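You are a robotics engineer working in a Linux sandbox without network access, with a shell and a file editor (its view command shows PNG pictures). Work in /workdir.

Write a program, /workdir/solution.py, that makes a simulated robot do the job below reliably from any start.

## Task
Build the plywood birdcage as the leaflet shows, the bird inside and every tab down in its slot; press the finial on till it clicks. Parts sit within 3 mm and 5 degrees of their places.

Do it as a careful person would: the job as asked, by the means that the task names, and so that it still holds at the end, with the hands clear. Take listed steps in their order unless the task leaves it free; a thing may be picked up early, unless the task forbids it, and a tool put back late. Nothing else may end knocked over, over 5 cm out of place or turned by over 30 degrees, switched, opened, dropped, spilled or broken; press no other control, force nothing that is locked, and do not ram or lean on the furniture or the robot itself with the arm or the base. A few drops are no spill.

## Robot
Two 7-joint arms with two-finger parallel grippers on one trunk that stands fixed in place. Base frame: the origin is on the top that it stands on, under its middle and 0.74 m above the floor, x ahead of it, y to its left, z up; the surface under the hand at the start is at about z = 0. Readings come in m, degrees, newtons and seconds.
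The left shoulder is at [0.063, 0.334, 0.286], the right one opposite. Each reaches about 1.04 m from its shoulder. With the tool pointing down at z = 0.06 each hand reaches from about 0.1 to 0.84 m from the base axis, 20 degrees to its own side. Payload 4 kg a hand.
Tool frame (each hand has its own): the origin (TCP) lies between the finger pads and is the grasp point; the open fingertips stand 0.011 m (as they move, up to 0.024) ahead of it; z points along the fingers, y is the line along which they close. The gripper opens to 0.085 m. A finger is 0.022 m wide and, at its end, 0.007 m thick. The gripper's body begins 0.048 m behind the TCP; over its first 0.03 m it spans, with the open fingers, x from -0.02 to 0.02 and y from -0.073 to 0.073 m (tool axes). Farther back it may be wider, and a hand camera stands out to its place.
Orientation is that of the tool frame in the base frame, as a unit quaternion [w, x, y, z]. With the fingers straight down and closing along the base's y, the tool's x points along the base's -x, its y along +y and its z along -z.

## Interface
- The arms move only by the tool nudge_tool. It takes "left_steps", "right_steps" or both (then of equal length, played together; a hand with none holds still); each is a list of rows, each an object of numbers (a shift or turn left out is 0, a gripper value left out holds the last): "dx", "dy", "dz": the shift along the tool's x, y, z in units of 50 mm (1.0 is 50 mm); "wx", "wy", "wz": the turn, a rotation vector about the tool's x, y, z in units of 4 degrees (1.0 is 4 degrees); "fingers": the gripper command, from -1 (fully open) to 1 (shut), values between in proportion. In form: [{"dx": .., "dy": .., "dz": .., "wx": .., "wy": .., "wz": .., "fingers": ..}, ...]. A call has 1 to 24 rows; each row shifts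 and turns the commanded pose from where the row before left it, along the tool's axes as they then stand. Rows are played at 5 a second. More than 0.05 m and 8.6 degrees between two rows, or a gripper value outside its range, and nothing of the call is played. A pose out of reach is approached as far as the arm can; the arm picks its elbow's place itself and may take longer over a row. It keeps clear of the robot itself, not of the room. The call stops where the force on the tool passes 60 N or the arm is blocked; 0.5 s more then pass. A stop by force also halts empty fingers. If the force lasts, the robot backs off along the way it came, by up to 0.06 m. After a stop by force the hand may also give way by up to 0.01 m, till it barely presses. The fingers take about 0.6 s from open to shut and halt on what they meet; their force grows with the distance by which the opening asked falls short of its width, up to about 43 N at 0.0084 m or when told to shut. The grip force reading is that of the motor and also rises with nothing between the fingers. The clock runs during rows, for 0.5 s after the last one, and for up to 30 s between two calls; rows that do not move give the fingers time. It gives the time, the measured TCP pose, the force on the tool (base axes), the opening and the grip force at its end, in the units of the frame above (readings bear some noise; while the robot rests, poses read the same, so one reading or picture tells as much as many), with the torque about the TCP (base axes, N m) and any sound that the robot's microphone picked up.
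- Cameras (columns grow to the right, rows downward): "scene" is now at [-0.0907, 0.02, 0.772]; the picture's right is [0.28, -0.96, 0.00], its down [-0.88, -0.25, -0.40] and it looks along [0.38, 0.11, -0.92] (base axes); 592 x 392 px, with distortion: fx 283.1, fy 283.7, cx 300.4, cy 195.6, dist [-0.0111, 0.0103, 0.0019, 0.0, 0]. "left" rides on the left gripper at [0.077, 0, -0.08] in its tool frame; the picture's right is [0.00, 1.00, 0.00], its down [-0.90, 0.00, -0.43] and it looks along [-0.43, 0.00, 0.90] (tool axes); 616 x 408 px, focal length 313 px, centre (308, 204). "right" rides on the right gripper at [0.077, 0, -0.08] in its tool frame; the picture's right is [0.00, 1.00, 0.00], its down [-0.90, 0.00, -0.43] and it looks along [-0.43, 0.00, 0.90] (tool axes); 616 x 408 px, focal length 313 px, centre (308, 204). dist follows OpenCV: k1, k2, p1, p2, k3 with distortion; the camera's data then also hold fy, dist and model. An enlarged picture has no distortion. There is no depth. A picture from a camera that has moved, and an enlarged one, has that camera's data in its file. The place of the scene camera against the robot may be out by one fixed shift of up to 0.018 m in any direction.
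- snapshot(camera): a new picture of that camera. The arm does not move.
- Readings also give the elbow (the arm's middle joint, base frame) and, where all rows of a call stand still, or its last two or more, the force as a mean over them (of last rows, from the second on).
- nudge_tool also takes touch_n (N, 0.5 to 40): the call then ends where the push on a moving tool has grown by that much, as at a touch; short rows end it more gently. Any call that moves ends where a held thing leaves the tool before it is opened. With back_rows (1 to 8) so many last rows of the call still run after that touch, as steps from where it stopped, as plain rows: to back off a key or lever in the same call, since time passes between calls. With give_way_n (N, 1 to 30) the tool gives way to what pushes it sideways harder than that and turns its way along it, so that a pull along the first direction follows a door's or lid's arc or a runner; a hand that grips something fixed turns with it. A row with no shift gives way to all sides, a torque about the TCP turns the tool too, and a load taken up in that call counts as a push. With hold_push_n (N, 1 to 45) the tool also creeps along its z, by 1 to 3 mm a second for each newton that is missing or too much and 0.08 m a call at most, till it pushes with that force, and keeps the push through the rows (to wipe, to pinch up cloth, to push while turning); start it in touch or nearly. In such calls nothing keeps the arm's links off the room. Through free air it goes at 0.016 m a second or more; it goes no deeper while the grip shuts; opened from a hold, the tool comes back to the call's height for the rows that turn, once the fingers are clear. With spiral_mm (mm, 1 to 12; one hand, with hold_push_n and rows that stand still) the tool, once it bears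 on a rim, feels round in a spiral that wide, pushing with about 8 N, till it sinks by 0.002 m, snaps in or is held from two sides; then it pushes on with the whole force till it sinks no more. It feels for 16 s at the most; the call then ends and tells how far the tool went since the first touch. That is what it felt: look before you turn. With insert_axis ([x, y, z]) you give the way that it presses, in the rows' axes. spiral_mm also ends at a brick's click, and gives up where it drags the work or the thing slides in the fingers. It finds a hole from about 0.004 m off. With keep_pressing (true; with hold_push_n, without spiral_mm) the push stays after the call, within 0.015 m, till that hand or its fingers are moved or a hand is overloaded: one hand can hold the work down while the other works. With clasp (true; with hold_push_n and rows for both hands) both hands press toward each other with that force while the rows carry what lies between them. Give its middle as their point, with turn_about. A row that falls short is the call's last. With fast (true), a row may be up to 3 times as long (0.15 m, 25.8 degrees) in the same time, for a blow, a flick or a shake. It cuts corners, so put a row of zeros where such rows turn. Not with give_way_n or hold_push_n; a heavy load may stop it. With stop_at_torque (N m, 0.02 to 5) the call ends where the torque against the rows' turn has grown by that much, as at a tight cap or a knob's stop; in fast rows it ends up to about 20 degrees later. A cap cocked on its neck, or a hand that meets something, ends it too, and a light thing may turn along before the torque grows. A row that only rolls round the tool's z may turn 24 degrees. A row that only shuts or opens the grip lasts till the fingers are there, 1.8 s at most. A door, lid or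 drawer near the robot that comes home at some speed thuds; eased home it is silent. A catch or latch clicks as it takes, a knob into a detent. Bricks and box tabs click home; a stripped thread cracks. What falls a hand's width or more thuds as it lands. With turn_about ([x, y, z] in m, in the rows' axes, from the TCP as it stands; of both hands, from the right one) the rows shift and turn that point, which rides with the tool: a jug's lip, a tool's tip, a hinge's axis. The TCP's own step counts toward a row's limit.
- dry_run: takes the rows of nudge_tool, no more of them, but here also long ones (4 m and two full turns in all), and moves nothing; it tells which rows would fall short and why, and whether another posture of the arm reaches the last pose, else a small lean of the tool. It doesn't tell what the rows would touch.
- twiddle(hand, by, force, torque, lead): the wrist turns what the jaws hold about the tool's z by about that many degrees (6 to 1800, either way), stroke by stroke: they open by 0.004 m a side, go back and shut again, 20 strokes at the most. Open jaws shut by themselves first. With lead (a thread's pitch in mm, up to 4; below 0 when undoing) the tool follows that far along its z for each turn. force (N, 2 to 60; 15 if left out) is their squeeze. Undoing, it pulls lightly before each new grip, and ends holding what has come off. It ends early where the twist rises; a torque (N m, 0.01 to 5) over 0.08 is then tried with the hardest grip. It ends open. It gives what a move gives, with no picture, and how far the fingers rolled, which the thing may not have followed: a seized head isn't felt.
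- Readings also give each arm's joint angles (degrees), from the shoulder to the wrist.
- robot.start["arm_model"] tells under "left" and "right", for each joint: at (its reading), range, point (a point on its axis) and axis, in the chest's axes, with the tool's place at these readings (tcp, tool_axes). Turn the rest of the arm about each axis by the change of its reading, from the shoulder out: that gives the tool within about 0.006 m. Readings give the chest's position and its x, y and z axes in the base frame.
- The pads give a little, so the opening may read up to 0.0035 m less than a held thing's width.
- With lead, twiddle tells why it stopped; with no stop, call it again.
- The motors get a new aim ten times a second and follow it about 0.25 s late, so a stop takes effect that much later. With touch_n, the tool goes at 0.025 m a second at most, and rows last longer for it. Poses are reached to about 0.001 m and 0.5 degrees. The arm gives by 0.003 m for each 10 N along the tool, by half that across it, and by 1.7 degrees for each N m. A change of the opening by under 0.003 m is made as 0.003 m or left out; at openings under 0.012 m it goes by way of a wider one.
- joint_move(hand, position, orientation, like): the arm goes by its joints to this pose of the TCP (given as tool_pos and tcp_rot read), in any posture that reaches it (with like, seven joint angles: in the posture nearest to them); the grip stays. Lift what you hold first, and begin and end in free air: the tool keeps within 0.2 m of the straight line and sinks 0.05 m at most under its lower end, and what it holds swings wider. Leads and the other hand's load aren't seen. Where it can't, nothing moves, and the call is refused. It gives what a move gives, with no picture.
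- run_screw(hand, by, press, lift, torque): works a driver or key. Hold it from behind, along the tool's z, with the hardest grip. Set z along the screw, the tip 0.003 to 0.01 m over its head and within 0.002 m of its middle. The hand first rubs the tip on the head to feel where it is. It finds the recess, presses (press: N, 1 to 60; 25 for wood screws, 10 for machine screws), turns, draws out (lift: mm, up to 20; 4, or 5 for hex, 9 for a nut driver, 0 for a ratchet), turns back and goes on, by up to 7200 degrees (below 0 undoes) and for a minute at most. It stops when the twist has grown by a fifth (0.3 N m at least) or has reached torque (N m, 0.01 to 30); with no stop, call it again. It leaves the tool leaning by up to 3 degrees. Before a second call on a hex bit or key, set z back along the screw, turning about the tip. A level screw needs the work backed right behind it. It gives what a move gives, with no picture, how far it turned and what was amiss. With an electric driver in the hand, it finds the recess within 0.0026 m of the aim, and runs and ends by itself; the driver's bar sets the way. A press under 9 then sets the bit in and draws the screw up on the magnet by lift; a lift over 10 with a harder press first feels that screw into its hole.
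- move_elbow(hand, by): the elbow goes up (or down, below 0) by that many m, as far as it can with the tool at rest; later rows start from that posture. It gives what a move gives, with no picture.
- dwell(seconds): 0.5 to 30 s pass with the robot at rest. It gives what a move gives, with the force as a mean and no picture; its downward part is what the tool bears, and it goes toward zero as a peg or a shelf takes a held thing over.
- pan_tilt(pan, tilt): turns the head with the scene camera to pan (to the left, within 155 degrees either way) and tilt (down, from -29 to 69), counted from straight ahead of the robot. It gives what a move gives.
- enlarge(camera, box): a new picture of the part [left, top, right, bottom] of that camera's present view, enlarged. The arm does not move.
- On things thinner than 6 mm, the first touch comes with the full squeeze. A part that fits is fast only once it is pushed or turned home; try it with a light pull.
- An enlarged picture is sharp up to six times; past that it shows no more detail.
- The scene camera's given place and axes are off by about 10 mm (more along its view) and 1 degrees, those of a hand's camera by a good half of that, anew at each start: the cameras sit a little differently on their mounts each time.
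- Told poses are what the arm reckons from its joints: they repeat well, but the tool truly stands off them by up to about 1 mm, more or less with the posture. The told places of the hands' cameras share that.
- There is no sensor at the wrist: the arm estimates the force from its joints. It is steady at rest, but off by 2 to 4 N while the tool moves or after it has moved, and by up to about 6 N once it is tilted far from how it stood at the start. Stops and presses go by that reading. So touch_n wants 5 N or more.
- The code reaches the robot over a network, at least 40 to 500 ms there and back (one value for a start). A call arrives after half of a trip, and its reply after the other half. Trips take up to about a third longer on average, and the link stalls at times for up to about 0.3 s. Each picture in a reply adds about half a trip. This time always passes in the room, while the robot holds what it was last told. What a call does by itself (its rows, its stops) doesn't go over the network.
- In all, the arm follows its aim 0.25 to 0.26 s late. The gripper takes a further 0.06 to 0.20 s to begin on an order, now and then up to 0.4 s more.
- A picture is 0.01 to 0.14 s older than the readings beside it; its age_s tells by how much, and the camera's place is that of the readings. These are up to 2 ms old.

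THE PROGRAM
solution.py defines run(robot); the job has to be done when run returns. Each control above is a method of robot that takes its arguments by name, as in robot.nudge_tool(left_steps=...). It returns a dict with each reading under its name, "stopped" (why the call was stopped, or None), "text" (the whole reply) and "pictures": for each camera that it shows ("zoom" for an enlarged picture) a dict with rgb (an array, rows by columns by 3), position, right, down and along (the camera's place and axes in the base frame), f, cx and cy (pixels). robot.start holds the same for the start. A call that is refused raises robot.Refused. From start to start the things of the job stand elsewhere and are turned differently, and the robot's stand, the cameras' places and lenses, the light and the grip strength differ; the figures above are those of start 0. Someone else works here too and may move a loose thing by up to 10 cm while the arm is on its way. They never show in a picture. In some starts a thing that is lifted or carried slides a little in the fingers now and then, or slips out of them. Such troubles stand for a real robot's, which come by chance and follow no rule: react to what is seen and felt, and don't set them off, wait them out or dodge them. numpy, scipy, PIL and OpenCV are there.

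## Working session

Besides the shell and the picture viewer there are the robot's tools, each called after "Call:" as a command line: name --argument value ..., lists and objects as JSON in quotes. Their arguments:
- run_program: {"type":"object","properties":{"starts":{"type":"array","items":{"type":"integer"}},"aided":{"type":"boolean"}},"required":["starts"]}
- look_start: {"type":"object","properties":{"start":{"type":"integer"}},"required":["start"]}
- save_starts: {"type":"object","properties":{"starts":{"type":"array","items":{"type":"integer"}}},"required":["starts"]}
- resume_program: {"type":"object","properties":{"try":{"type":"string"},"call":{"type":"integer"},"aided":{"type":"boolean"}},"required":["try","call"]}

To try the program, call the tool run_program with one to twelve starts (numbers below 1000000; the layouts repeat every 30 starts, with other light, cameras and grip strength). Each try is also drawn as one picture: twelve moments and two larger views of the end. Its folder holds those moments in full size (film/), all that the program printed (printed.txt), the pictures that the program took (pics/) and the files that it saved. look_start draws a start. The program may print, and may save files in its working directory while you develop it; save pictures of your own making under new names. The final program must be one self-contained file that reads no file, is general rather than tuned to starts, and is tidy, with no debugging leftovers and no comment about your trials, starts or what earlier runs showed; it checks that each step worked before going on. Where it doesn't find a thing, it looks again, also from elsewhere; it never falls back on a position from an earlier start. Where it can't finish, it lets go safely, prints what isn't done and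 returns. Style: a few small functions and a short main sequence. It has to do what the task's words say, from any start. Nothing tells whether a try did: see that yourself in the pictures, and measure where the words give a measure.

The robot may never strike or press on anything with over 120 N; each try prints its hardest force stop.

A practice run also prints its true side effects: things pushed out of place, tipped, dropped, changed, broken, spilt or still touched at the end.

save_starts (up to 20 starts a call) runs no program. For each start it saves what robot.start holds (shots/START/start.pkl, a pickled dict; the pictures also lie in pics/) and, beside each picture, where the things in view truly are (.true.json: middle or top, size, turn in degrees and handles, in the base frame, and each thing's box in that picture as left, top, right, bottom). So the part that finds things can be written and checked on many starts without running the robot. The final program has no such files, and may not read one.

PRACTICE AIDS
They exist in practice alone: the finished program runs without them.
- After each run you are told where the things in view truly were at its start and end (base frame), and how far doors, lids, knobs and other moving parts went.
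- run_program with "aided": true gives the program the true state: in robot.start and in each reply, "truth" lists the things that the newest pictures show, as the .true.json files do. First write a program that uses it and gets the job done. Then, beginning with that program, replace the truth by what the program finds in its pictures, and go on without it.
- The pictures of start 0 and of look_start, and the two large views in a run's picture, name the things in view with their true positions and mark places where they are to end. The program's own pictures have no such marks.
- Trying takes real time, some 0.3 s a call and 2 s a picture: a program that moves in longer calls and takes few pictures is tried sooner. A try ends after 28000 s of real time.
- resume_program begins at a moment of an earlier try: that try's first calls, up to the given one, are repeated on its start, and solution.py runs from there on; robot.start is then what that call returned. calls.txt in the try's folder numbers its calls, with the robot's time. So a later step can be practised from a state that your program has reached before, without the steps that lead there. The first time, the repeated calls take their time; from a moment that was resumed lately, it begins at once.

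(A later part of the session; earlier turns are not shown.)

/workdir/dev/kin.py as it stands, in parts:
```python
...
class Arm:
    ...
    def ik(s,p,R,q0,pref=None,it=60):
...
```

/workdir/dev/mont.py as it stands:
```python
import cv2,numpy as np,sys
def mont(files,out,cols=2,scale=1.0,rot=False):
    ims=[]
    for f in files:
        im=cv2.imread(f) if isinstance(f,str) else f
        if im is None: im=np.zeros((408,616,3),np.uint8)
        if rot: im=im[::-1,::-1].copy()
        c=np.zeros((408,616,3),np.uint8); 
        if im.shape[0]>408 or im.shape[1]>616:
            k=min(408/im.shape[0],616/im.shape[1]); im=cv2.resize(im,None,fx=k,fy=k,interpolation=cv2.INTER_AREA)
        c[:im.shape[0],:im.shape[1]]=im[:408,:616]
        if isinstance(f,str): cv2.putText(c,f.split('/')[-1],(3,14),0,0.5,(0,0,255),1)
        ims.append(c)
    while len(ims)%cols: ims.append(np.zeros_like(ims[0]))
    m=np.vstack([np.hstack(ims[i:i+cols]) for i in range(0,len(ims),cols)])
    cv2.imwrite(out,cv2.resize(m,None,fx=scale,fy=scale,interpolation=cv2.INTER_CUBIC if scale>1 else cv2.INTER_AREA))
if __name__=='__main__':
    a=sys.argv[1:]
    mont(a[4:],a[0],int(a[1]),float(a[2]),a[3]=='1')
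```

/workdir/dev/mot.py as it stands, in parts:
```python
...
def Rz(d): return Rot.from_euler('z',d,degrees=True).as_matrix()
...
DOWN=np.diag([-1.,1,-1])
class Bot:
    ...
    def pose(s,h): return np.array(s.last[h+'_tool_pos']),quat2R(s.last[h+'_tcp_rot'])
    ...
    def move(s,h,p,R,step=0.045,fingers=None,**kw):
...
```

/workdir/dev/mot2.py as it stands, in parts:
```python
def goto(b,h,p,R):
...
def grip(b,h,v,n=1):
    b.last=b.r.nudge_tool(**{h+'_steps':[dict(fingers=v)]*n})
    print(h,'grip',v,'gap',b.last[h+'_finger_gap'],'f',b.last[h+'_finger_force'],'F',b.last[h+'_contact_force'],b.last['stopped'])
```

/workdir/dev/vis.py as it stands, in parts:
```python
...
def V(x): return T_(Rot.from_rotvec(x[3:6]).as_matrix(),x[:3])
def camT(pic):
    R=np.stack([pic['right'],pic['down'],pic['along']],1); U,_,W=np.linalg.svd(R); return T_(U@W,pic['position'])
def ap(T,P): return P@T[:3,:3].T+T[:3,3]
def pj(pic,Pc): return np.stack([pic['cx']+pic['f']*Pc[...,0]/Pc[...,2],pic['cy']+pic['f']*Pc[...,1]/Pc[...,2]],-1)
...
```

View /workdir/pics/a.png

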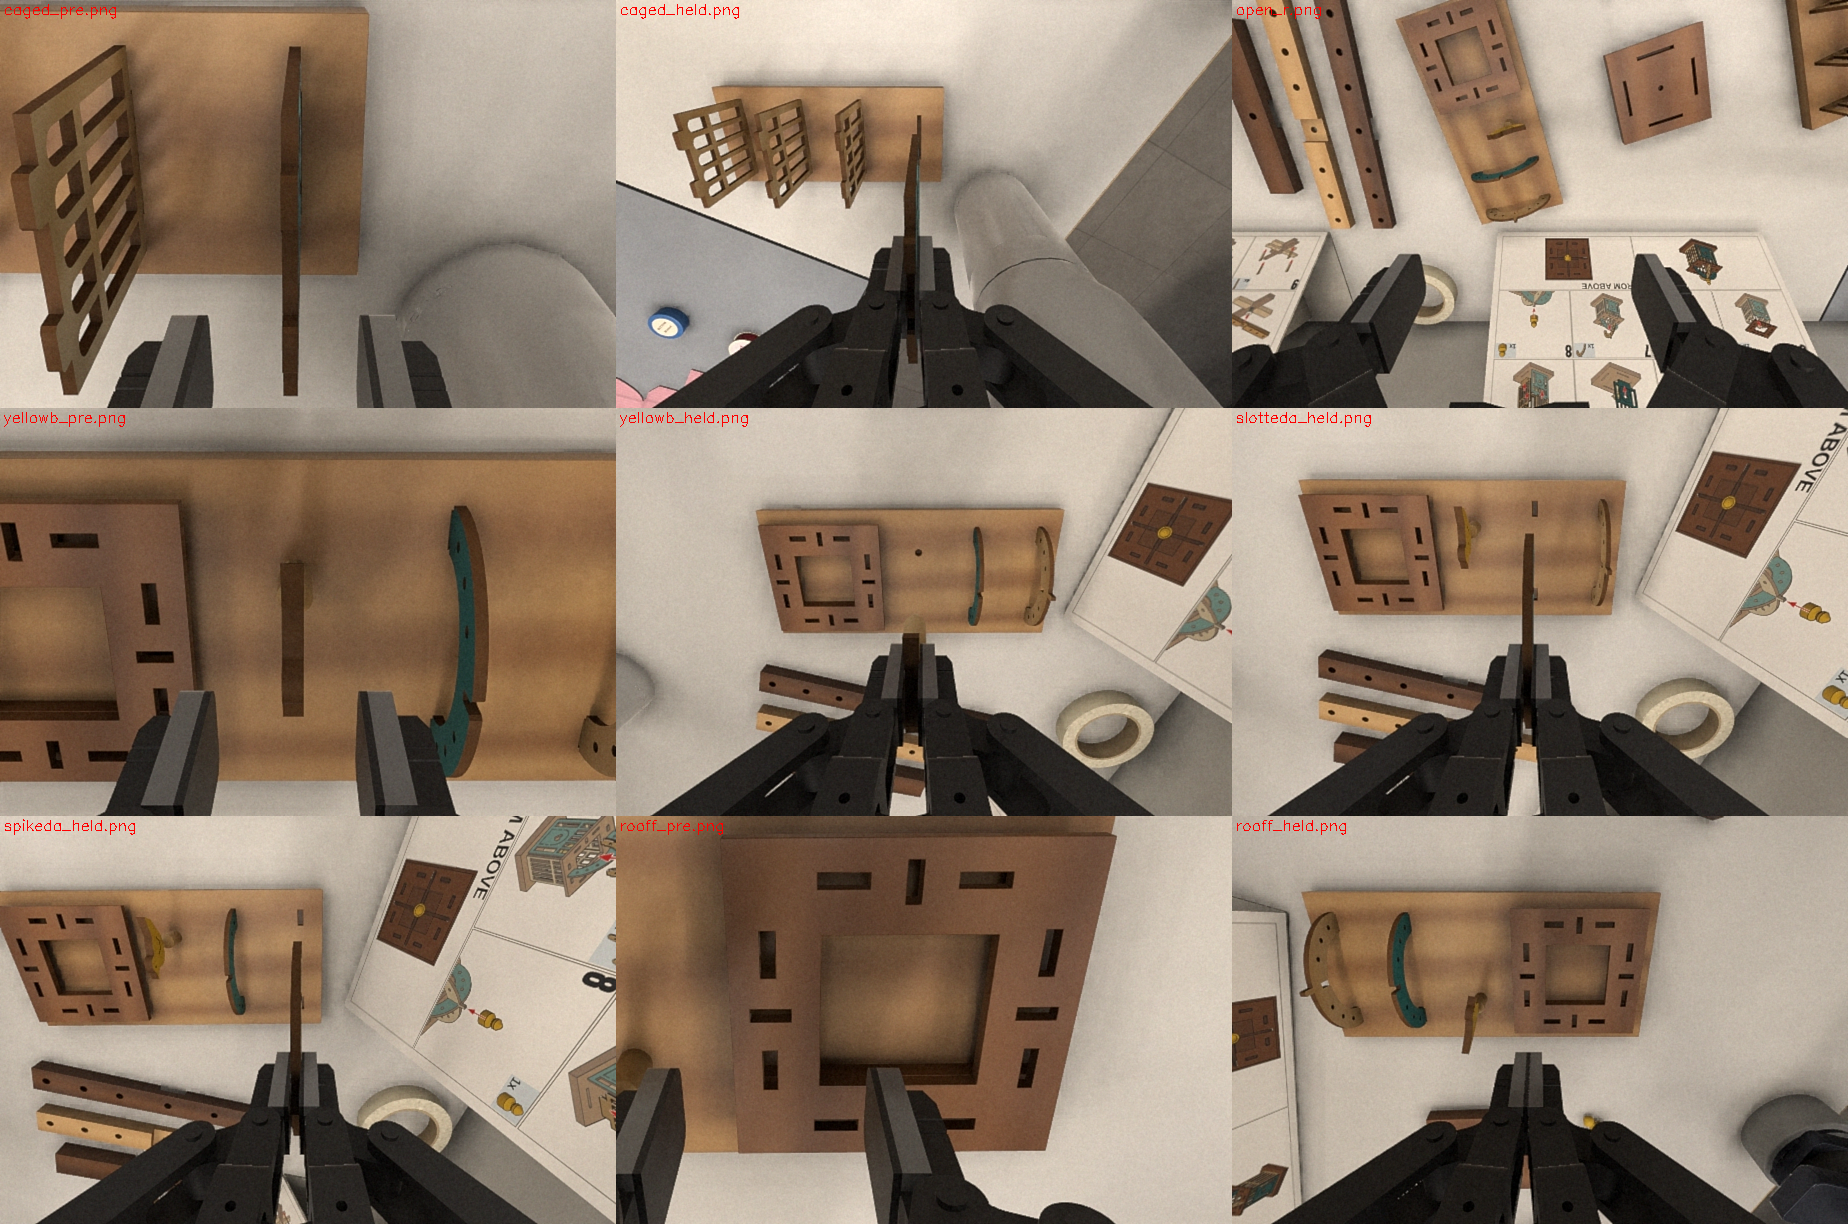

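View /workdir/pics/b.png

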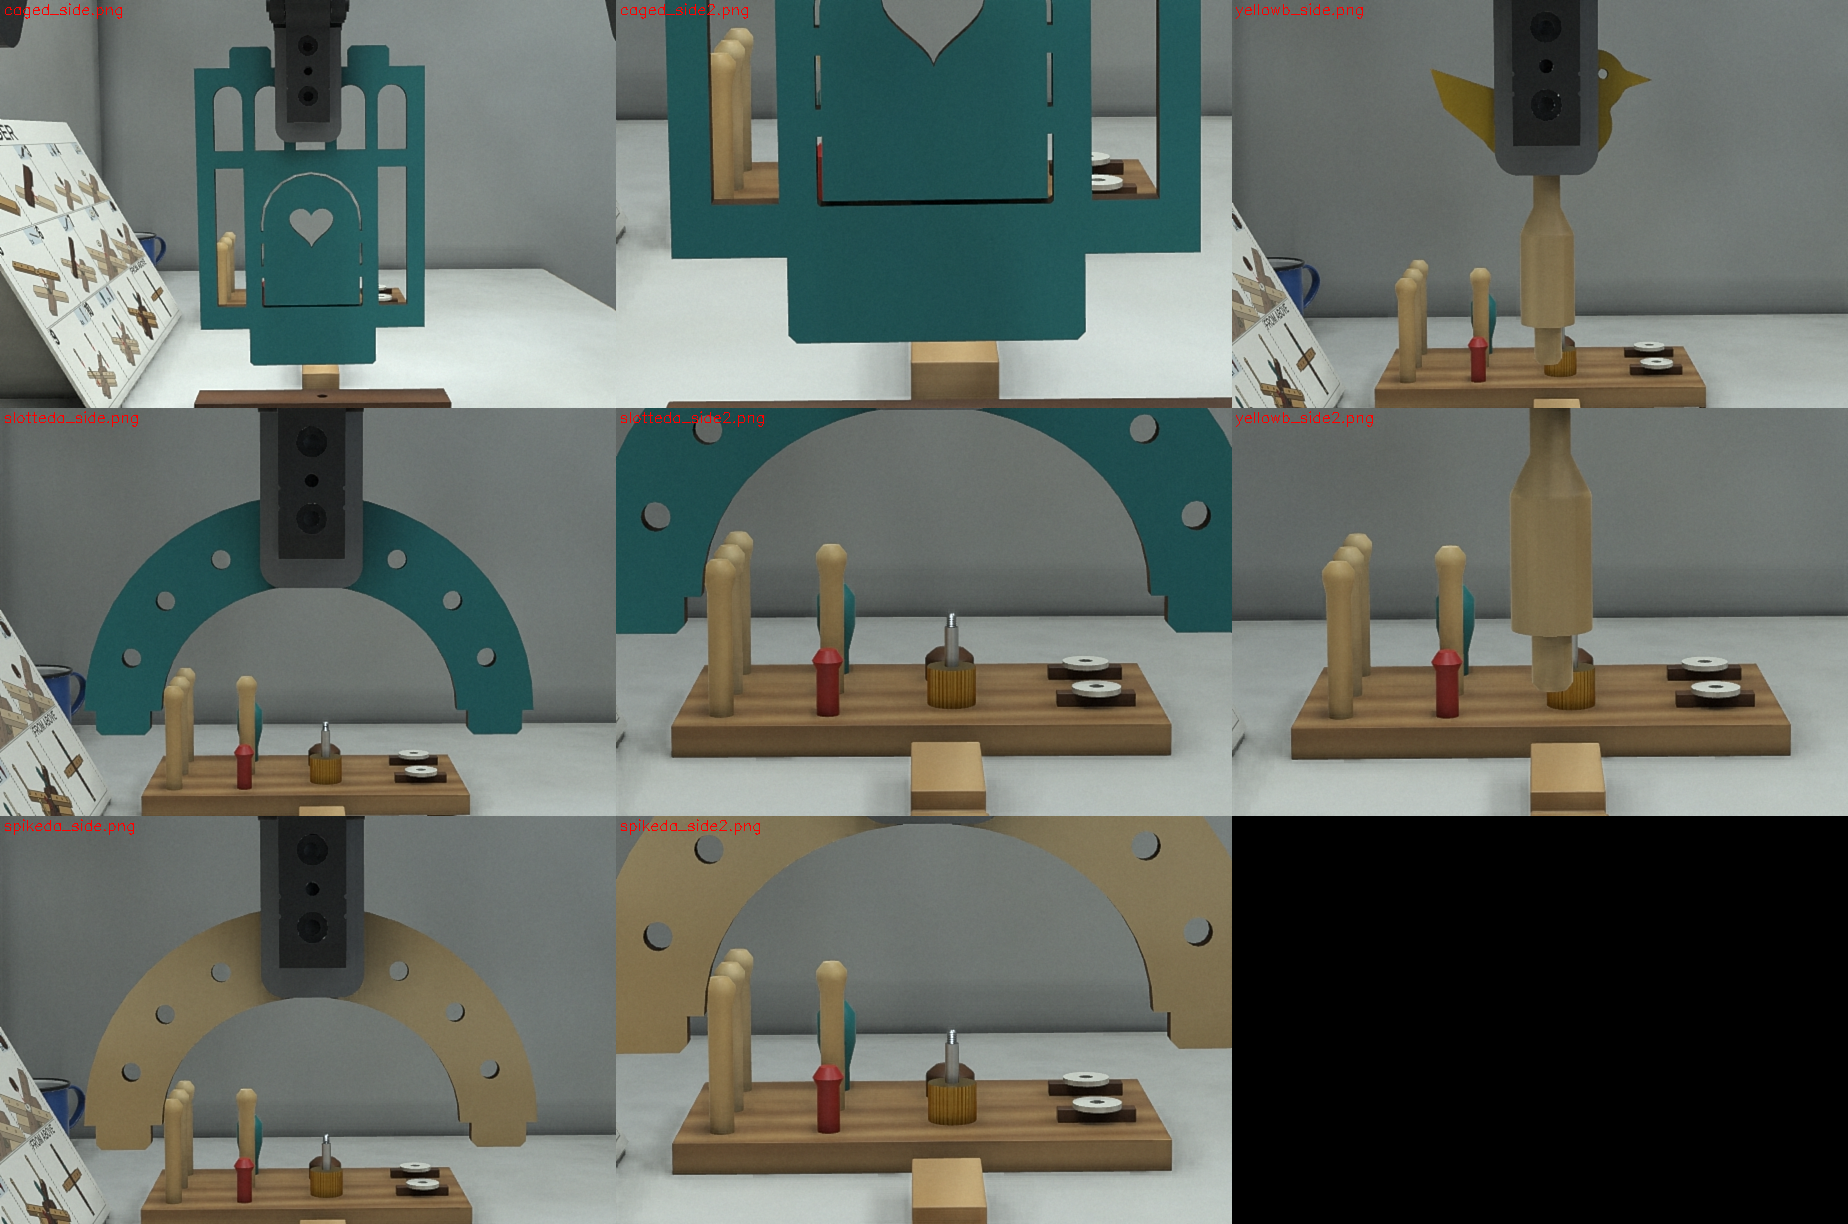

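```bash
cd /workdir; cat > dev/meas.py <<'E'
import sys; sys.path.insert(0,'dev')
from vis import *; from mot import Rz
ML=V(np.r_[np.array([1.975,0.313,-1.7])/1000,np.radians([0.089,-0.143,0.498])])
MR=V(np.r_[np.array([4.377,-0.573,-13.3])/1000,np.radians([-0.7,0.195,0.579])])
def rectify(pic,M,o,ex,ey,w,h,res,grid=5):
    xs=np.arange(-w/2,w/2,res); ys=np.arange(h/2,-h/2,-res)
    P=np.array(o)+xs[None,:,None]*np.array(ex)+ys[:,None,None]*np.array(ey)
    uv=pj(pic,ap(np.linalg.inv(camT(pic)@M),P)).astype(np.float32)
    im=cv2.remap(pic['rgb'][...,::-1].copy(),uv[...,0],uv[...,1],cv2.INTER_CUBIC)
    return im
L=lambda n:pickle.load(open(n+'.pkl','rb'))
if __name__=='__main__':
    out=[]
    for n,zc,w,h,thr in(('caged_side',0.223,0.1,0.125,0),('slotteda_side',0.24,0.11,0.07,0),('spikeda_side',0.24,0.11,0.07,0),('yellowb_side',0.238,0.06,0.08,0)):
        im=rectify(L('runs/007_start0/'+n),ML,[0.38,0.0005,zc],[-1,0,0],[0,0,1],w,h,1e-4)
        cv2.imwrite(f'pics/r_{n}.png',im)
        hsv=cv2.cvtColor(cv2.GaussianBlur(im,(0,0),1.5),cv2.COLOR_BGR2HSV).astype(int)
        if n[0]=='c' or n[1]=='l': m=(hsv[...,0]>75)&(hsv[...,0]<105)&(hsv[...,1]>85)
        else: m=(hsv[...,0]>10)&(hsv[...,0]<35)&(hsv[...,1]>55)
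        cs,hi=cv2.findContours(m.astype(np.uint8),cv2.RETR_CCOMP,cv2.CHAIN_APPROX_NONE)
        print(n)
        for c in sorted(cs,key=cv2.contourArea)[::-1][:9]:
            if cv2.contourArea(c)<500: continue
            a=cv2.approxPolyDP(c,5,True)[:,0]; q=np.stack([a[:,0]/10-w*500,h*500-a[:,1]/10],1)
            if cv2.contourArea(c)<2500 and n[0]=='s':
                (x,y),r=cv2.minEnclosingCircle(c); print('  circle',round(x/10-w*500,1),round(h*500-y/10,1),round(r/10,2))
            elif len(q)<70 and (n[0]!='c' or len(q)>14): print('  ',' '.join(f'({x:.1f},{y:.1f})' for x,y in q))
E
python3 dev/meas.py
```

```text
caged_side
   (26.6,55.2) (15.0,55.0) (13.9,53.4) (14.0,48.5) (11.8,47.6) (11.9,42.0) (16.7,42.1) (18.7,40.6) (19.8,38.6) (20.0,20.6) (19.4,20.1) (10.1,20.0) (9.4,23.3) (6.3,22.5) (5.7,19.9) (-4.0,19.9) (-4.6,22.5) (-7.5,22.8) (-8.4,19.9) (-18.3,20.3) (-18.1,38.6) (-16.1,41.4) (-11.3,42.4) (-11.2,47.6) (-12.5,48.4) (-12.6,53.9) (-13.7,54.9) (-25.0,55.0) (-26.2,53.8) (-26.4,48.1) (-38.2,47.6) (-37.6,-41.3) (-35.7,-41.9) (-20.9,-41.9) (-20.5,-53.7) (-19.5,-54.7) (21.7,-54.6) (22.9,-53.5) (23.4,-41.7) (40.0,-41.3) (39.8,48.0) (27.9,48.4) (27.7,53.9)
   (-16.7,-5.0) (-15.7,0.9) (-12.2,6.7) (-9.4,9.4) (-5.1,11.8) (1.0,12.9) (5.8,12.2) (11.5,9.4) (15.3,5.5) (17.7,0.8) (18.4,-7.0) (17.6,-7.2) (16.6,0.1) (14.1,5.0) (8.7,9.5) (1.2,11.6) (-4.0,10.8) (-8.7,8.4) (-12.1,5.0) (-14.6,0.2) (-15.5,-7.5) (-16.5,-7.3)
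slotteda_side
   (-10.9,24.5) (-19.3,22.2) (-30.0,16.4) (-36.0,11.3) (-43.0,2.6) (-46.3,-3.6) (-50.2,-15.6) (-50.2,-21.7) (-47.8,-22.2) (-47.6,-26.2) (-46.7,-27.2) (-36.7,-27.1) (-35.7,-25.9) (-35.4,-22.3) (-33.0,-21.4) (-32.8,-17.6) (-30.8,-11.5) (-26.7,-5.2) (-19.3,0.9) (-7.8,5.5) (-9.9,7.4) (-10.9,10.0)
   (12.3,24.2) (12.0,9.1) (11.1,7.2) (8.8,5.2) (18.7,1.2) (26.3,-4.9) (30.5,-11.1) (32.4,-16.2) (33.1,-21.9) (35.5,-22.5) (35.6,-26.1) (36.7,-27.5) (46.4,-27.6) (47.5,-26.3) (47.6,-22.6) (50.0,-22.1) (49.6,-15.8) (47.1,-6.1) (43.3,1.9) (38.1,8.9) (30.6,15.9) (21.2,21.3)
  circle -19.3 11.7 2.31
  circle 19.5 11.6 2.33
  circle -31.7 2.6 2.3
  circle 31.7 2.4 2.29
  circle -39.5 -10.1 2.27
  circle 39.4 -10.4 2.26
  circle -11.8 -25.3 4.6
spikeda_side
   (-10.9,23.7) (-20.1,21.1) (-30.7,15.2) (-36.2,10.4) (-43.2,1.7) (-48.2,-9.2) (-50.0,-17.7) (-50.4,-22.7) (-48.0,-23.4) (-47.8,-27.2) (-46.8,-28.3) (-37.1,-28.4) (-35.5,-26.6) (-35.3,-23.2) (-33.0,-22.8) (-32.6,-32.7) (-34.1,-34.9) (-16.8,-34.9) (-17.3,-33.0) (-26.6,-32.8) (-26.0,-14.6) (-27.0,-13.3) (-28.9,-13.3) (-31.8,-17.0) (-32.1,-16.2) (-28.6,-8.5) (-23.2,-2.7) (-16.5,1.6) (-6.6,4.8) (-8.9,6.0) (-10.8,8.8)
   (12.2,23.4) (11.9,8.9) (10.1,6.0) (6.7,4.8) (16.6,1.5) (22.0,-1.9) (26.2,-5.7) (29.2,-9.9) (31.5,-14.9) (32.7,-22.5) (35.1,-23.4) (35.3,-26.8) (36.8,-28.4) (46.4,-28.4) (47.5,-27.1) (47.6,-23.4) (50.0,-22.8) (49.6,-16.6) (46.5,-5.4) (43.0,1.5) (35.8,10.6) (30.3,15.3) (20.0,21.0)
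   (-16.5,-16.5) (-16.1,-30.4) (-14.1,-30.4) (-12.7,-32.0) (-13.4,-34.9) (31.4,-34.9) (30.2,-33.2) (27.0,-33.3) (25.4,-34.3) (21.4,-34.2) (19.8,-33.3) (6.6,-33.2) (4.8,-30.8) (4.0,-33.3) (2.9,-33.6) (2.3,-30.5) (0.4,-31.2) (-0.8,-33.2) (-11.6,-33.2) (-12.4,-34.2) (-12.8,-20.8) (-12.2,-16.5) (-13.6,-15.1) (-15.6,-15.4)
  circle 19.3 10.8 2.31
  circle -19.6 10.8 2.29
  circle 31.6 1.6 2.29
  circle -31.8 1.8 2.22
  circle 39.3 -11.0 2.25
  circle -39.5 -10.9 2.15
yellowb_side
   (-30.0,-13.0) (-30.0,-39.9) (29.9,-39.9) (29.9,-31.0) (24.4,-32.2) (19.7,-31.1) (7.2,-30.9) (5.4,-28.5) (4.4,-30.7) (4.0,-26.7) (6.6,-25.6) (7.1,-23.6) (6.8,-5.0) (4.0,0.6) (3.5,7.5) (-1.6,7.4) (-1.8,0.6) (-4.7,-5.4) (-4.7,-25.1) (-1.8,-26.5) (-1.8,-30.6) (-10.9,-30.9) (-12.0,-31.9) (-11.6,-14.2) (-12.9,-12.9) (-14.8,-13.0) (-15.9,-14.2) (-15.5,-28.1) (-13.2,-28.3) (-12.0,-29.9) (-12.8,-31.6) (-13.2,-38.4) (-16.3,-37.9) (-16.7,-30.7) (-26.0,-30.5) (-25.4,-12.2) (-26.3,-11.1) (-28.2,-11.0)
   (-23.9,31.0) (-21.1,22.3) (-10.3,12.8) (-10.2,26.4)
   (13.7,34.7) (12.6,34.6) (12.6,30.8) (14.0,30.7) (14.6,29.3) (12.5,28.3) (12.7,13.1) (15.4,16.9) (15.4,22.4) (18.7,26.4) (23.8,28.1) (18.8,30.3) (16.2,33.3)
   (21.5,-34.1) (23.6,-33.1) (28.6,-33.8) (29.0,-35.2) (24.9,-36.2) (22.2,-35.5)
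```

```bash
cd /workdir; python3 - <<'E'
import json,numpy as np
rel={}
for s in range(30):
    T=json.load(open(f'shots/{s}/pics/000_scene.true.json'))['things']
    D={t['name']:t for t in T}
    for t in T:
        par={'cage door':'slotted stand','cage side':'slotted stand','yellow bird':'parts board','roof frame':'parts board','slotted arch':'parts board','spiked arch':'parts board'}.get(t['name'])
        if par:
            b=D[par]; a=np.radians(b['yaw']); d=np.array(t['centre'][:2])-b['centre'][:2]
            r=[d@[np.cos(a),np.sin(a)]*1e3,d@[-np.sin(a),np.cos(a)]*1e3,(t['yaw']-b['yaw']+180)%360-180,t['tilt']]
            rel.setdefault((t['name'],round(r[1]/60+.5) if t['name']=='cage side' else 0),[]).append(r)
for k,v in rel.items(): print(k,len(v),np.mean(v,0).round(2),np.std(v,0).round(2))
print({(s,t['name']):t['size'] for s in (3,17) for t in json.load(open(f'shots/{s}/pics/000_scene.true.json'))['things']})
E
cat > dev/ex1.py <<'E'
def tr(b,name,near=None):
    L=[t for t in b.last['truth'] if t['name']==name]
    if not L: return None
    return min(L,key=lambda t:np.linalg.norm(np.array(t['centre'])-(near if near is not None else 0)))
def inhand(b,h,name,tag):
    p,R=b.pose(h); t=tr(b,name,p)
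    if t: print('  INHAND',name,tag,np.round(R.T@(np.array(t['centre'])-p)*1000,1),'tilt',t['tilt'],'gap',b.last[h+'_finger_gap'],'t',b.last['clock'])
def besty(b,h,p,yaws):
    a=Arm(b.r.start,h); o=[]
    for y in yaws:
        for j7 in(-2,2):
            q,e=a.ik(np.array(p),Rz(y)@DOWN,[0.5,0.4,0,1.6,0,1.1,j7]); o.append((e*100+abs(q[6])+abs(q[2]),y))
    return min(o)[1]
def run(robot):
    b=Bot(robot)
    goto(b,'left',[0.25,0.55,0.35],Rz(-60)@DOWN)
    goto(b,'right',[0.25,-0.55,0.35],Rz(60)@DOWN)
    b.last=robot.snapshot(camera='scene')
    h='right'
    P0=tr(b,'cage plinth')
    for k,(name,z,dz) in enumerate((('yellow bird',0.072,0.004),('cage door',0.105,0),('cage side',0.105,0),('cage side',0.105,0))):
        st=np.array(tr(b,'slotted stand')['centre'])
        L=[t for t in b.last['truth'] if t['name']==name and (k==0 or np.linalg.norm(np.array(t['centre'])-st)<0.11)]
        if not L: continue
        t=min(L,key=lambda t:t['centre'][0]); c=np.array(t['centre']); p=np.array([c[0],c[1],z])
        R=Rz(besty(b,h,p,[t['yaw'],t['yaw']+180]))@DOWN
        if not goto(b,h,p+[0,0,0.1],R): continue
        grip(b,h,0.4)
        t2=tr(b,name,c); print('  MOVED?',name,t['centre'],t2['centre'])
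        b.move(h,p+[0,0,0.04],R); b.move(h,p,R,step=0.015,touch_n=10)
        grip(b,h,1); inhand(b,h,name,'grasp')
        b.move(h,p+[0,0,0.03],R,step=0.01); inhand(b,h,name,'lift')
        b.move(h,p+[0,0,0.13],R); inhand(b,h,name,'high')
        P=tr(b,'cage plinth'); ya=P['yaw']+90*max(0,k-1)
        q=np.array([*P['centre'][:2],z+dz])+(Rz(ya)@[0,0.042,0] if k else 0)
        R=Rz(besty(b,h,q,[ya,ya+180]))@DOWN
        if not goto(b,h,q+[0,0,0.13],R): continue
        inhand(b,h,name,'over')
        if b.last[h+'_finger_gap']<0.002: print('  LOST',b.last['text']); continue
        b.move(h,q+[0,0,0.02],R); inhand(b,h,name,'low')
        b.move(h,q-[0,0,0.004],R,step=0.005,touch_n=8); inhand(b,h,name,'touch')
        dzz=b.pose(h)[0][2]-q[2]; print('  ABOVE',dzz,b.last['text'].split('\n')[-2:])
        if dzz>0.004:
            b.last=robot.nudge_tool(right_steps=[{}]*3,hold_push_n=10,spiral_mm=3); print('  SPIRAL',b.pose(h)[0]-q,b.last['text'].split('\n')[-2:]); inhand(b,h,name,'spiral')
        grip(b,h,0.5); b.move(h,q+[0,0,0.13],R); print('  PLACED',tr(b,name,q),tr(b,'cage plinth'))
    print('  END',[(t['name'],t['centre'],t['tilt']) for t in b.last['truth']])
E
cat dev/mot.py dev/kin.py dev/mot2.py dev/ex1.py > solution.py
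```

```text
('cage door', 0) 30 [ 7.000e-02 -8.999e+01  0.000e+00  0.000e+00] [0.66 0.37 0.   0.  ]
('cage side', 0) 30 [  0.06 -30.02   0.     0.  ] [0.38 0.39 0.   0.  ]
('cage side', 1) 30 [ 0.15 29.95  0.    0.  ] [0.43 0.47 0.   0.  ]
('cage side', 2) 30 [ 0.12 89.96  0.    0.  ] [0.61 0.36 0.   0.  ]
('yellow bird', 0) 30 [-25.95   7.55   0.     0.  ] [0.39 0.44 0.   0.  ]
('roof frame', 0) 30 [  0.09 -82.47   0.     0.  ] [0.59 0.33 0.   0.  ]
('slotted arch', 0) 30 [-0.07 62.48  0.    0.  ] [0.48 0.44 0.   0.  ]
('spiked arch', 0) 30 [-1.2000e-01  1.2244e+02  0.0000e+00  0.0000e+00] [0.79 0.42 0.   0.  ]
{(3, 'cage plinth'): [0.116, 0.116, 0.018], (3, 'cage door'): [0.078, 0.004, 0.11], (3, 'cage side'): [0.078, 0.004, 0.11], (3, 'yellow bird'): [0.048, 0.012, 0.069], (3, 'roof frame'): [0.108, 0.108, 0.006], (3, 'slotted arch'): [0.1, 0.004, 0.053], (3, 'spiked arch'): [0.1, 0.004, 0.062], (3, 'yellow finial'): [0.018, 0.018, 0.028], (3, 'birdcage leaflet'): [0.42, 0.193, 0.265], (3, 'parts board'): [0.13, 0.285, 0.022], (3, 'dark arm'): [0.3, 0.03, 0.016], (3, 'slotted stand'): [0.1, 0.23, 0.018], (3, 'masking tape'): [0.112, 0.112, 0.025], (3, 'pale arm'): [0.3, 0.03, 0.016], (17, 'cage plinth'): [0.116, 0.116, 0.018], (17, 'cage door'): [0.078, 0.004, 0.11], (17, 'cage side'): [0.078, 0.004, 0.11], (17, 'yellow bird'): [0.048, 0.012, 0.069], (17, 'roof frame'): [0.108, 0.108, 0.006], (17, 'slotted arch'): [0.1, 0.004, 0.053], (17, 'spiked arch'): [0.1, 0.004, 0.062], (17, 'yellow finial'): [0.018, 0.018, 0.028], (17, 'parts board'): [0.13, 0.285, 0.022], (17, 'birdcage leaflet'): [0.42, 0.193, 0.265], (17, 'masking tape'): [0.112, 0.112, 0.025], (17, 'dark arm'): [0.3, 0.03, 0.016], (17, 'slotted stand'): [0.1, 0.23, 0.018], (17, 'pale arm'): [0.3, 0.03, 0.016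]}
```

Call:
run_program --starts '[1,2,3]' --aided true

```text
start 1: the program crashed; ended at 24 s after 3 calls; force stops 0; side effects: none; picture: runs/008_start1/film.png
truly, at the start (base frame, m): cage plinth middle [0.395, 0.028, 0.009], turned 3.0 degrees; cage door middle [0.234, 0.26, 0.06], turned -98.0 degrees; cage side middle [0.294, 0.252, 0.06], turned -98.0 degrees; cage side middle [0.353, 0.244, 0.06], turned -98.0 degrees; cage side middle [0.413, 0.237, 0.06], turned -98.0 degrees; yellow bird middle [0.322, -0.198, 0.04], turned -103.0 degrees; roof frame middle [0.229, -0.203, 0.025], turned -103.0 degrees; slotted arch middle [0.37, -0.236, 0.035], turned -103.0 degrees; spiked arch middle [0.428, -0.249, 0.04], turned -103.0 degrees; yellow finial middle [0.244, -0.086, 0.008], turned 122.0 degrees; parts board middle [0.309, -0.222, 0.011], turned -103.0 degrees; birdcage leaflet middle [0.592, 0.041, 0.133], turned -89.0 degrees; slotted stand middle [0.324, 0.248, 0.009], turned -98.0 degrees; dark arm middle [0.338, -0.368, 0.008], turned 0.0 degrees; masking tape middle [0.623, -0.328, 0.013], turned -90.0 degrees; pale arm middle [0.338, -0.433, 0.008], turned 0.0 degrees
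truly, at the end (base frame, m): cage plinth middle [0.395, 0.028, 0.009], turned 3.0 degrees; cage door middle [0.234, 0.26, 0.06], turned -98.0 degrees; cage side middle [0.294, 0.252, 0.06], turned -98.0 degrees; cage side middle [0.353, 0.244, 0.06], turned -98.0 degrees; cage side middle [0.413, 0.237, 0.06], turned -98.0 degrees; yellow bird middle [0.322, -0.198, 0.04], turned -103.0 degrees; roof frame middle [0.229, -0.203, 0.025], turned -103.0 degrees; slotted arch middle [0.37, -0.236, 0.035], turned -103.0 degrees; spiked arch middle [0.428, -0.249, 0.04], turned -103.0 degrees; yellow finial middle [0.244, -0.086, 0.008], turned 122.0 degrees; ribbon reel middle [0.218, 0.6, 0.008], turned -75.0 degrees; cross foot middle [0.318, -0.498, 0.01], turned 0.0 degrees; button tin middle [0.333, 0.6, 0.008], turned -110.0 degrees; winder foot middle [0.318, -0.673, 0.01], turned -90.0 degrees; pale arm middle [0.338, -0.433, 0.008], turned 0.0 degrees; dark arm middle [0.338, -0.368, 0.008], turned 0.0 degrees
left jm dt 11.9 None err [-0.2  0.5  0. ] [-0.16 -0.04 -0.16] want [-49.  -3.   0. 101.  -0.  81. -71.] J [-40.1, -3.0, 9.0, 101.5, 0.4, 81.5, -70.9]
right jm dt 11.5 None err [ 0.4  0.2 -0.2] [-0.16  0.04  0.16] want [-49.  -3.   0. 101.  -0.  81. -71.] J [-43.4, -2.9, 5.5, 101.5, 0.5, 81.4, -71.0]
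Traceback (most recent call last):
  File "solution.py", line 129, in run
    st=np.array(tr(b,'slotted stand')['centre'])
                ~~~~~~~~~~~~~~~~~~~~~^^^^^^^^^^
TypeError: 'NoneType' object is not subscriptable

start 2: the program crashed; ended at 23 s after 3 calls; force stops 0; side effects: none; picture: runs/008_start2/film.png
truly, at the start (base frame, m): cage plinth middle [0.249, 0.085, 0.009], turned -171.0 degrees; cage door middle [0.248, 0.294, 0.06], turned -98.0 degrees; cage side middle [0.308, 0.285, 0.06], turned -98.0 degrees; cage side middle [0.367, 0.276, 0.06], turned -98.0 degrees; cage side middle [0.426, 0.268, 0.06], turned -98.0 degrees; yellow bird middle [0.298, -0.064, 0.04], turned -88.0 degrees; roof frame middle [0.209, -0.093, 0.025], turned -88.0 degrees; slotted arch middle [0.354, -0.088, 0.035], turned -88.0 degrees; spiked arch middle [0.414, -0.086, 0.04], turned -88.0 degrees; yellow finial middle [0.496, -0.203, 0.008], turned 108.0 degrees; slotted stand middle [0.337, 0.281, 0.009], turned -98.0 degrees; birdcage leaflet middle [0.621, 0.073, 0.133], turned -84.0 degrees; parts board middle [0.291, -0.09, 0.011], turned -88.0 degrees; button tin middle [0.383, 0.65, 0.008], turned -110.0 degrees; dark arm middle [0.388, -0.318, 0.008], turned 0.0 degrees; tape dispenser middle [0.678, 0.58, 0.036], turned -76.0 degrees
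truly, at the end (base frame, m): cage plinth middle [0.249, 0.085, 0.009], turned -171.0 degrees; cage door middle [0.248, 0.294, 0.06], turned -98.0 degrees; cage side middle [0.308, 0.285, 0.06], turned -98.0 degrees; cage side middle [0.367, 0.276, 0.06], turned -98.0 degrees; cage side middle [0.426, 0.268, 0.06], turned -98.0 degrees; yellow bird middle [0.298, -0.064, 0.04], turned -88.0 degrees; roof frame middle [0.209, -0.093, 0.025], turned -88.0 degrees; slotted arch middle [0.354, -0.088, 0.035], turned -88.0 degrees; spiked arch middle [0.414, -0.086, 0.04], turned -88.0 degrees; yellow finial middle [0.496, -0.203, 0.008], turned 108.0 degrees; ribbon reel middle [0.268, 0.65, 0.008], turned -75.0 degrees; winder foot middle [0.368, -0.623, 0.01], turned -90.0 degrees; cross foot middle [0.368, -0.448, 0.01], turned 0.0 degrees; button tin middle [0.383, 0.65, 0.008], turned -110.0 degrees; pale arm middle [0.388, -0.383, 0.008], turned 0.0 degrees; dark arm middle [0.388, -0.318, 0.008], turned 0.0 degrees
left jm dt 11.4 None err [ 0.1 -0.1  0. ] [ 0.06  0.1  -0.  ] want [-49.  -3.   0. 101.   0.  81. -71.] J [-58.9, -2.5, -9.0, 101.0, -0.3, 81.5, -70.0]
right jm dt 11.2 None err [-0.7  0.2  0.4] [ 0.02 -0.26  0.  ] want [-50.  -3.   0. 101.   0.  81. -70.] J [-51.1, -2.9, -1.4, 101.4, -0.2, 81.4, -70.3]
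Traceback (most recent call last):
  File "solution.py", line 129, in run
    st=np.array(tr(b,'slotted stand')['centre'])
                ~~~~~~~~~~~~~~~~~~~~~^^^^^^^^^^
TypeError: 'NoneType' object is not subscriptable

start 3: the program crashed; ended at 24 s after 3 calls; force stops 0; side effects: none; picture: runs/008_start3/film.png
truly, at the start (base frame, m): cage plinth middle [0.268, 0.013, 0.009], turned 155.0 degrees; cage door middle [0.159, 0.269, 0.06], turned -109.0 degrees; cage side middle [0.215, 0.25, 0.06], turned -109.0 degrees; cage side middle [0.272, 0.231, 0.06], turned -109.0 degrees; cage side middle [0.329, 0.211, 0.06], turned -109.0 degrees; yellow bird middle [0.237, -0.172, 0.04], turned -86.0 degrees; roof frame middle [0.149, -0.204, 0.025], turned -86.0 degrees; slotted arch middle [0.294, -0.194, 0.035], turned -86.0 degrees; spiked arch middle [0.354, -0.19, 0.04], turned -86.0 degrees; yellow finial middle [0.461, -0.059, 0.008], turned -44.0 degrees; birdcage leaflet middle [0.595, -0.029, 0.133], turned -90.0 degrees; parts board middle [0.231, -0.198, 0.011], turned -86.0 degrees; dark arm middle [0.338, -0.368, 0.008], turned 0.0 degrees; slotted stand middle [0.244, 0.24, 0.009], turned -109.0 degrees; masking tape middle [0.623, -0.328, 0.013], turned -90.0 degrees; pale arm middle [0.338, -0.433, 0.008], turned 0.0 degrees
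truly, at the end (base frame, m): cage plinth middle [0.268, 0.013, 0.009], turned 155.0 degrees; cage door middle [0.159, 0.269, 0.06], turned -109.0 degrees; cage side middle [0.215, 0.25, 0.06], turned -109.0 degrees; cage side middle [0.272, 0.231, 0.06], turned -109.0 degrees; cage side middle [0.329, 0.211, 0.06], turned -109.0 degrees; yellow bird middle [0.237, -0.172, 0.04], turned -86.0 degrees; roof frame middle [0.149, -0.204, 0.025], turned -86.0 degrees; slotted arch middle [0.294, -0.194, 0.035], turned -86.0 degrees; spiked arch middle [0.354, -0.19, 0.04], turned -86.0 degrees; yellow finial middle [0.461, -0.059, 0.008], turned -44.0 degrees; ribbon reel middle [0.218, 0.6, 0.008], turned -75.0 degrees; cross foot middle [0.318, -0.498, 0.01], turned 0.0 degrees; button tin middle [0.333, 0.6, 0.008], turned -110.0 degrees; winder foot middle [0.318, -0.673, 0.01], turned -90.0 degrees; pale arm middle [0.338, -0.433, 0.008], turned 0.0 degrees; dark arm middle [0.338, -0.368, 0.008], turned 0.0 degrees
left jm dt 12.1 None err [ 0.2  0.3 -0.1] [-0.06 -0.1   0.1 ] want [-49.  -3.   0. 101.  -0.  81. -71.] J [-52.3, -2.6, -2.6, 101.1, -0.2, 81.5, -70.4]
right jm dt 11.7 None err [0.3 0.2 0. ] [ 0.21 -0.14  0.26] want [-49.  -3.   0. 101.  -0.  81. -71.] J [-44.0, -2.9, 5.3, 101.4, 0.1, 81.5, -70.6]
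Traceback (most recent call last):
  File "solution.py", line 129, in run
    st=np.array(tr(b,'slotted stand')['centre'])
                ~~~~~~~~~~~~~~~~~~~~~^^^^^^^^^^
TypeError: 'NoneType' object is not subscriptable
```

```bash
cd /workdir; python3 dev/mont.py pics/a.png 3 0.8 0 runs/008_start{1,2,3}/pics/00[1-9]_scene.png; for s in 0 1 2 3 4 5 6 7 8 9 10 11; do python3 -c "
import pickle
s=pickle.load(open('shots/$s/start.pkl','rb')); p=s['pictures']; print(p['scene']['position'],p['scene']['f'],p['left']['f'],p['right']['f'],p['left']['cx'],p['left']['rgb'].shape,p['scene']['rgb'].shape,s['left_tool_pos'],s['right_tool_pos'],s['left_joint angles'],s['head pan, tilt'])"; done
```

```text
[-0.0907  0.02    0.772 ] 283.1 312.8 312.8 308.0 (408, 616, 3) (392, 592, 3) [0.433, 0.4157, 0.3121] [0.3745, -0.0316, 0.3431] [39.0, 18.0, 69.8, 95.2, -17.2, 78.9, -146.7] [16.1, 66.4]
[-0.0876 -0.019   0.7739] 280.6 312.8 312.8 308.0 (408, 616, 3) (392, 592, 3) [0.425, 0.1774, 0.3297] [0.4255, -0.172, 0.3046] [-2.1, 14.4, -31.9, 88.0, 7.7, 79.7, 149.6] [-14.7, 64.9]
[-0.0846  0.0209  0.7765] 242.2 312.8 312.8 308.0 (408, 616, 3) (392, 592, 3) [0.442, 0.3173, 0.2485] [0.3686, -0.0738, 0.3457] [-48.3, 34.2, -78.5, 100.7, 35.0, 74.7, 141.7] [15.5, 62.9]
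[-0.0934  0.026   0.7715] 258.2 312.8 312.8 308.0 (408, 616, 3) (392, 592, 3) [0.4236, 0.1816, 0.3412] [0.43, -0.1632, 0.3095] [3.3, 12.7, -23.8, 86.9, 5.1, 81.4, 152.5] [21.3, 66.8]
[-0.0723 -0.0089  0.7854] 221.5 312.8 312.8 308.0 (408, 616, 3) (392, 592, 3) [0.3999, 0.2274, 0.3051] [0.4575, -0.0549, 0.2705] [-12.0, 9.5, -33.5, 98.2, 5.5, 73.8, 157.3] [-5.8, 56.9]
[-0.0872  0.002   0.7725] 265.7 312.8 312.8 308.0 (408, 616, 3) (392, 592, 3) [0.4687, 0.2751, 0.3311] [0.4426, -0.1265, 0.3292] [-30.9, 22.6, -56.5, 84.4, 18.8, 83.0, 154.1] [1.6, 66.0]
[-0.0981  0.0279  0.7691] 267.1 312.8 312.8 308.0 (408, 616, 3) (392, 592, 3) [0.4559, 0.2957, 0.2748] [0.3667, -0.0853, 0.3339] [132.3, -49.1, 79.8, 97.9, 48.1, 92.4, 125.1] [24.3, 68.8]
[-0.0856  0.0333  0.7793] 282.4 312.8 312.8 308.0 (408, 616, 3) (392, 592, 3) [0.4323, 0.3293, 0.279] [0.4517, -0.0854, 0.2754] [-53.5, 36.4, -87.9, 98.4, 36.7, 82.0, 140.2] [24.1, 61.0]
[-0.0806  0.0028  0.7776] 256.0 312.8 312.8 308.0 (408, 616, 3) (392, 592, 3) [0.3608, 0.2857, 0.3476] [0.3746, -0.0372, 0.3371] [111.3, -28.7, 69.7, 101.5, 26.9, 89.3, 135.4] [2.1, 62.2]
[-0.0859  0.0055  0.7734] 263.6 312.8 312.8 308.0 (408, 616, 3) (392, 592, 3) [0.4872, 0.2407, 0.2655] [0.4428, -0.1243, 0.2599] [-21.0, 27.3, -49.7, 89.2, 21.5, 73.5, 148.3] [4.2, 65.3]
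[-0.0962 -0.0234  0.7691] 238.6 312.8 312.8 308.0 (408, 616, 3) (392, 592, 3) [0.4755, 0.2623, 0.3001] [0.4325, -0.1555, 0.2739] [-29.5, 26.4, -59.1, 87.2, 22.9, 79.4, 148.8] [-20.1, 68.8]
[-0.0842 -0.0261  0.7781] 263.2 312.8 312.8 308.0 (408, 616, 3) (392, 592, 3) [0.479, 0.2552, 0.251] [0.4442, -0.1219, 0.2628] [-19.4, 24.7, -42.4, 92.9, 17.4, 69.4, 153.2] [-18.9, 61.8]
```

View /workdir/pics/a.png

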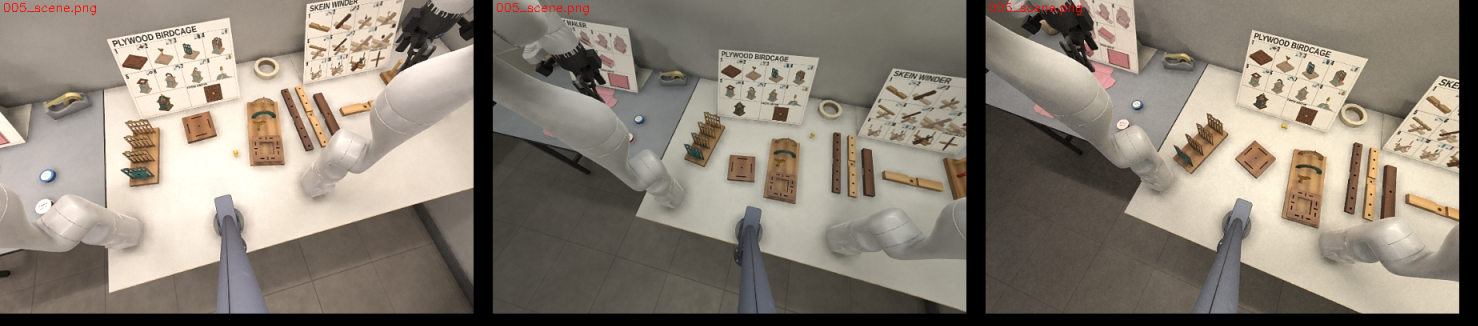

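```bash
cd /workdir; python3 - <<'E'
s=open('dev/ex1.py').read()
s=s.replace("    h='right'\n","    h='right'\n    print([t['name'] for t in b.last['truth']])\n    b.last=robot.dwell(seconds=0.5); print([t['name'] for t in b.last['truth']])\n    b.last=robot.enlarge(camera='scene',box=[0,0,592,392]); print([t['name'] for t in b.last['truth']],list(b.last))\n    b.last=robot.dwell(seconds=0.5)\n")
s=s.replace("st=np.array(tr(b,'slotted stand')['centre'])","st=np.array([t for t in robot.start['truth'] if t['name']=='slotted stand'][0]['centre'])")
open('dev/ex1.py','w').write(s)
E
cat dev/mot.py dev/kin.py dev/mot2.py dev/ex1.py > solution.py
```

```text
(no output)
```

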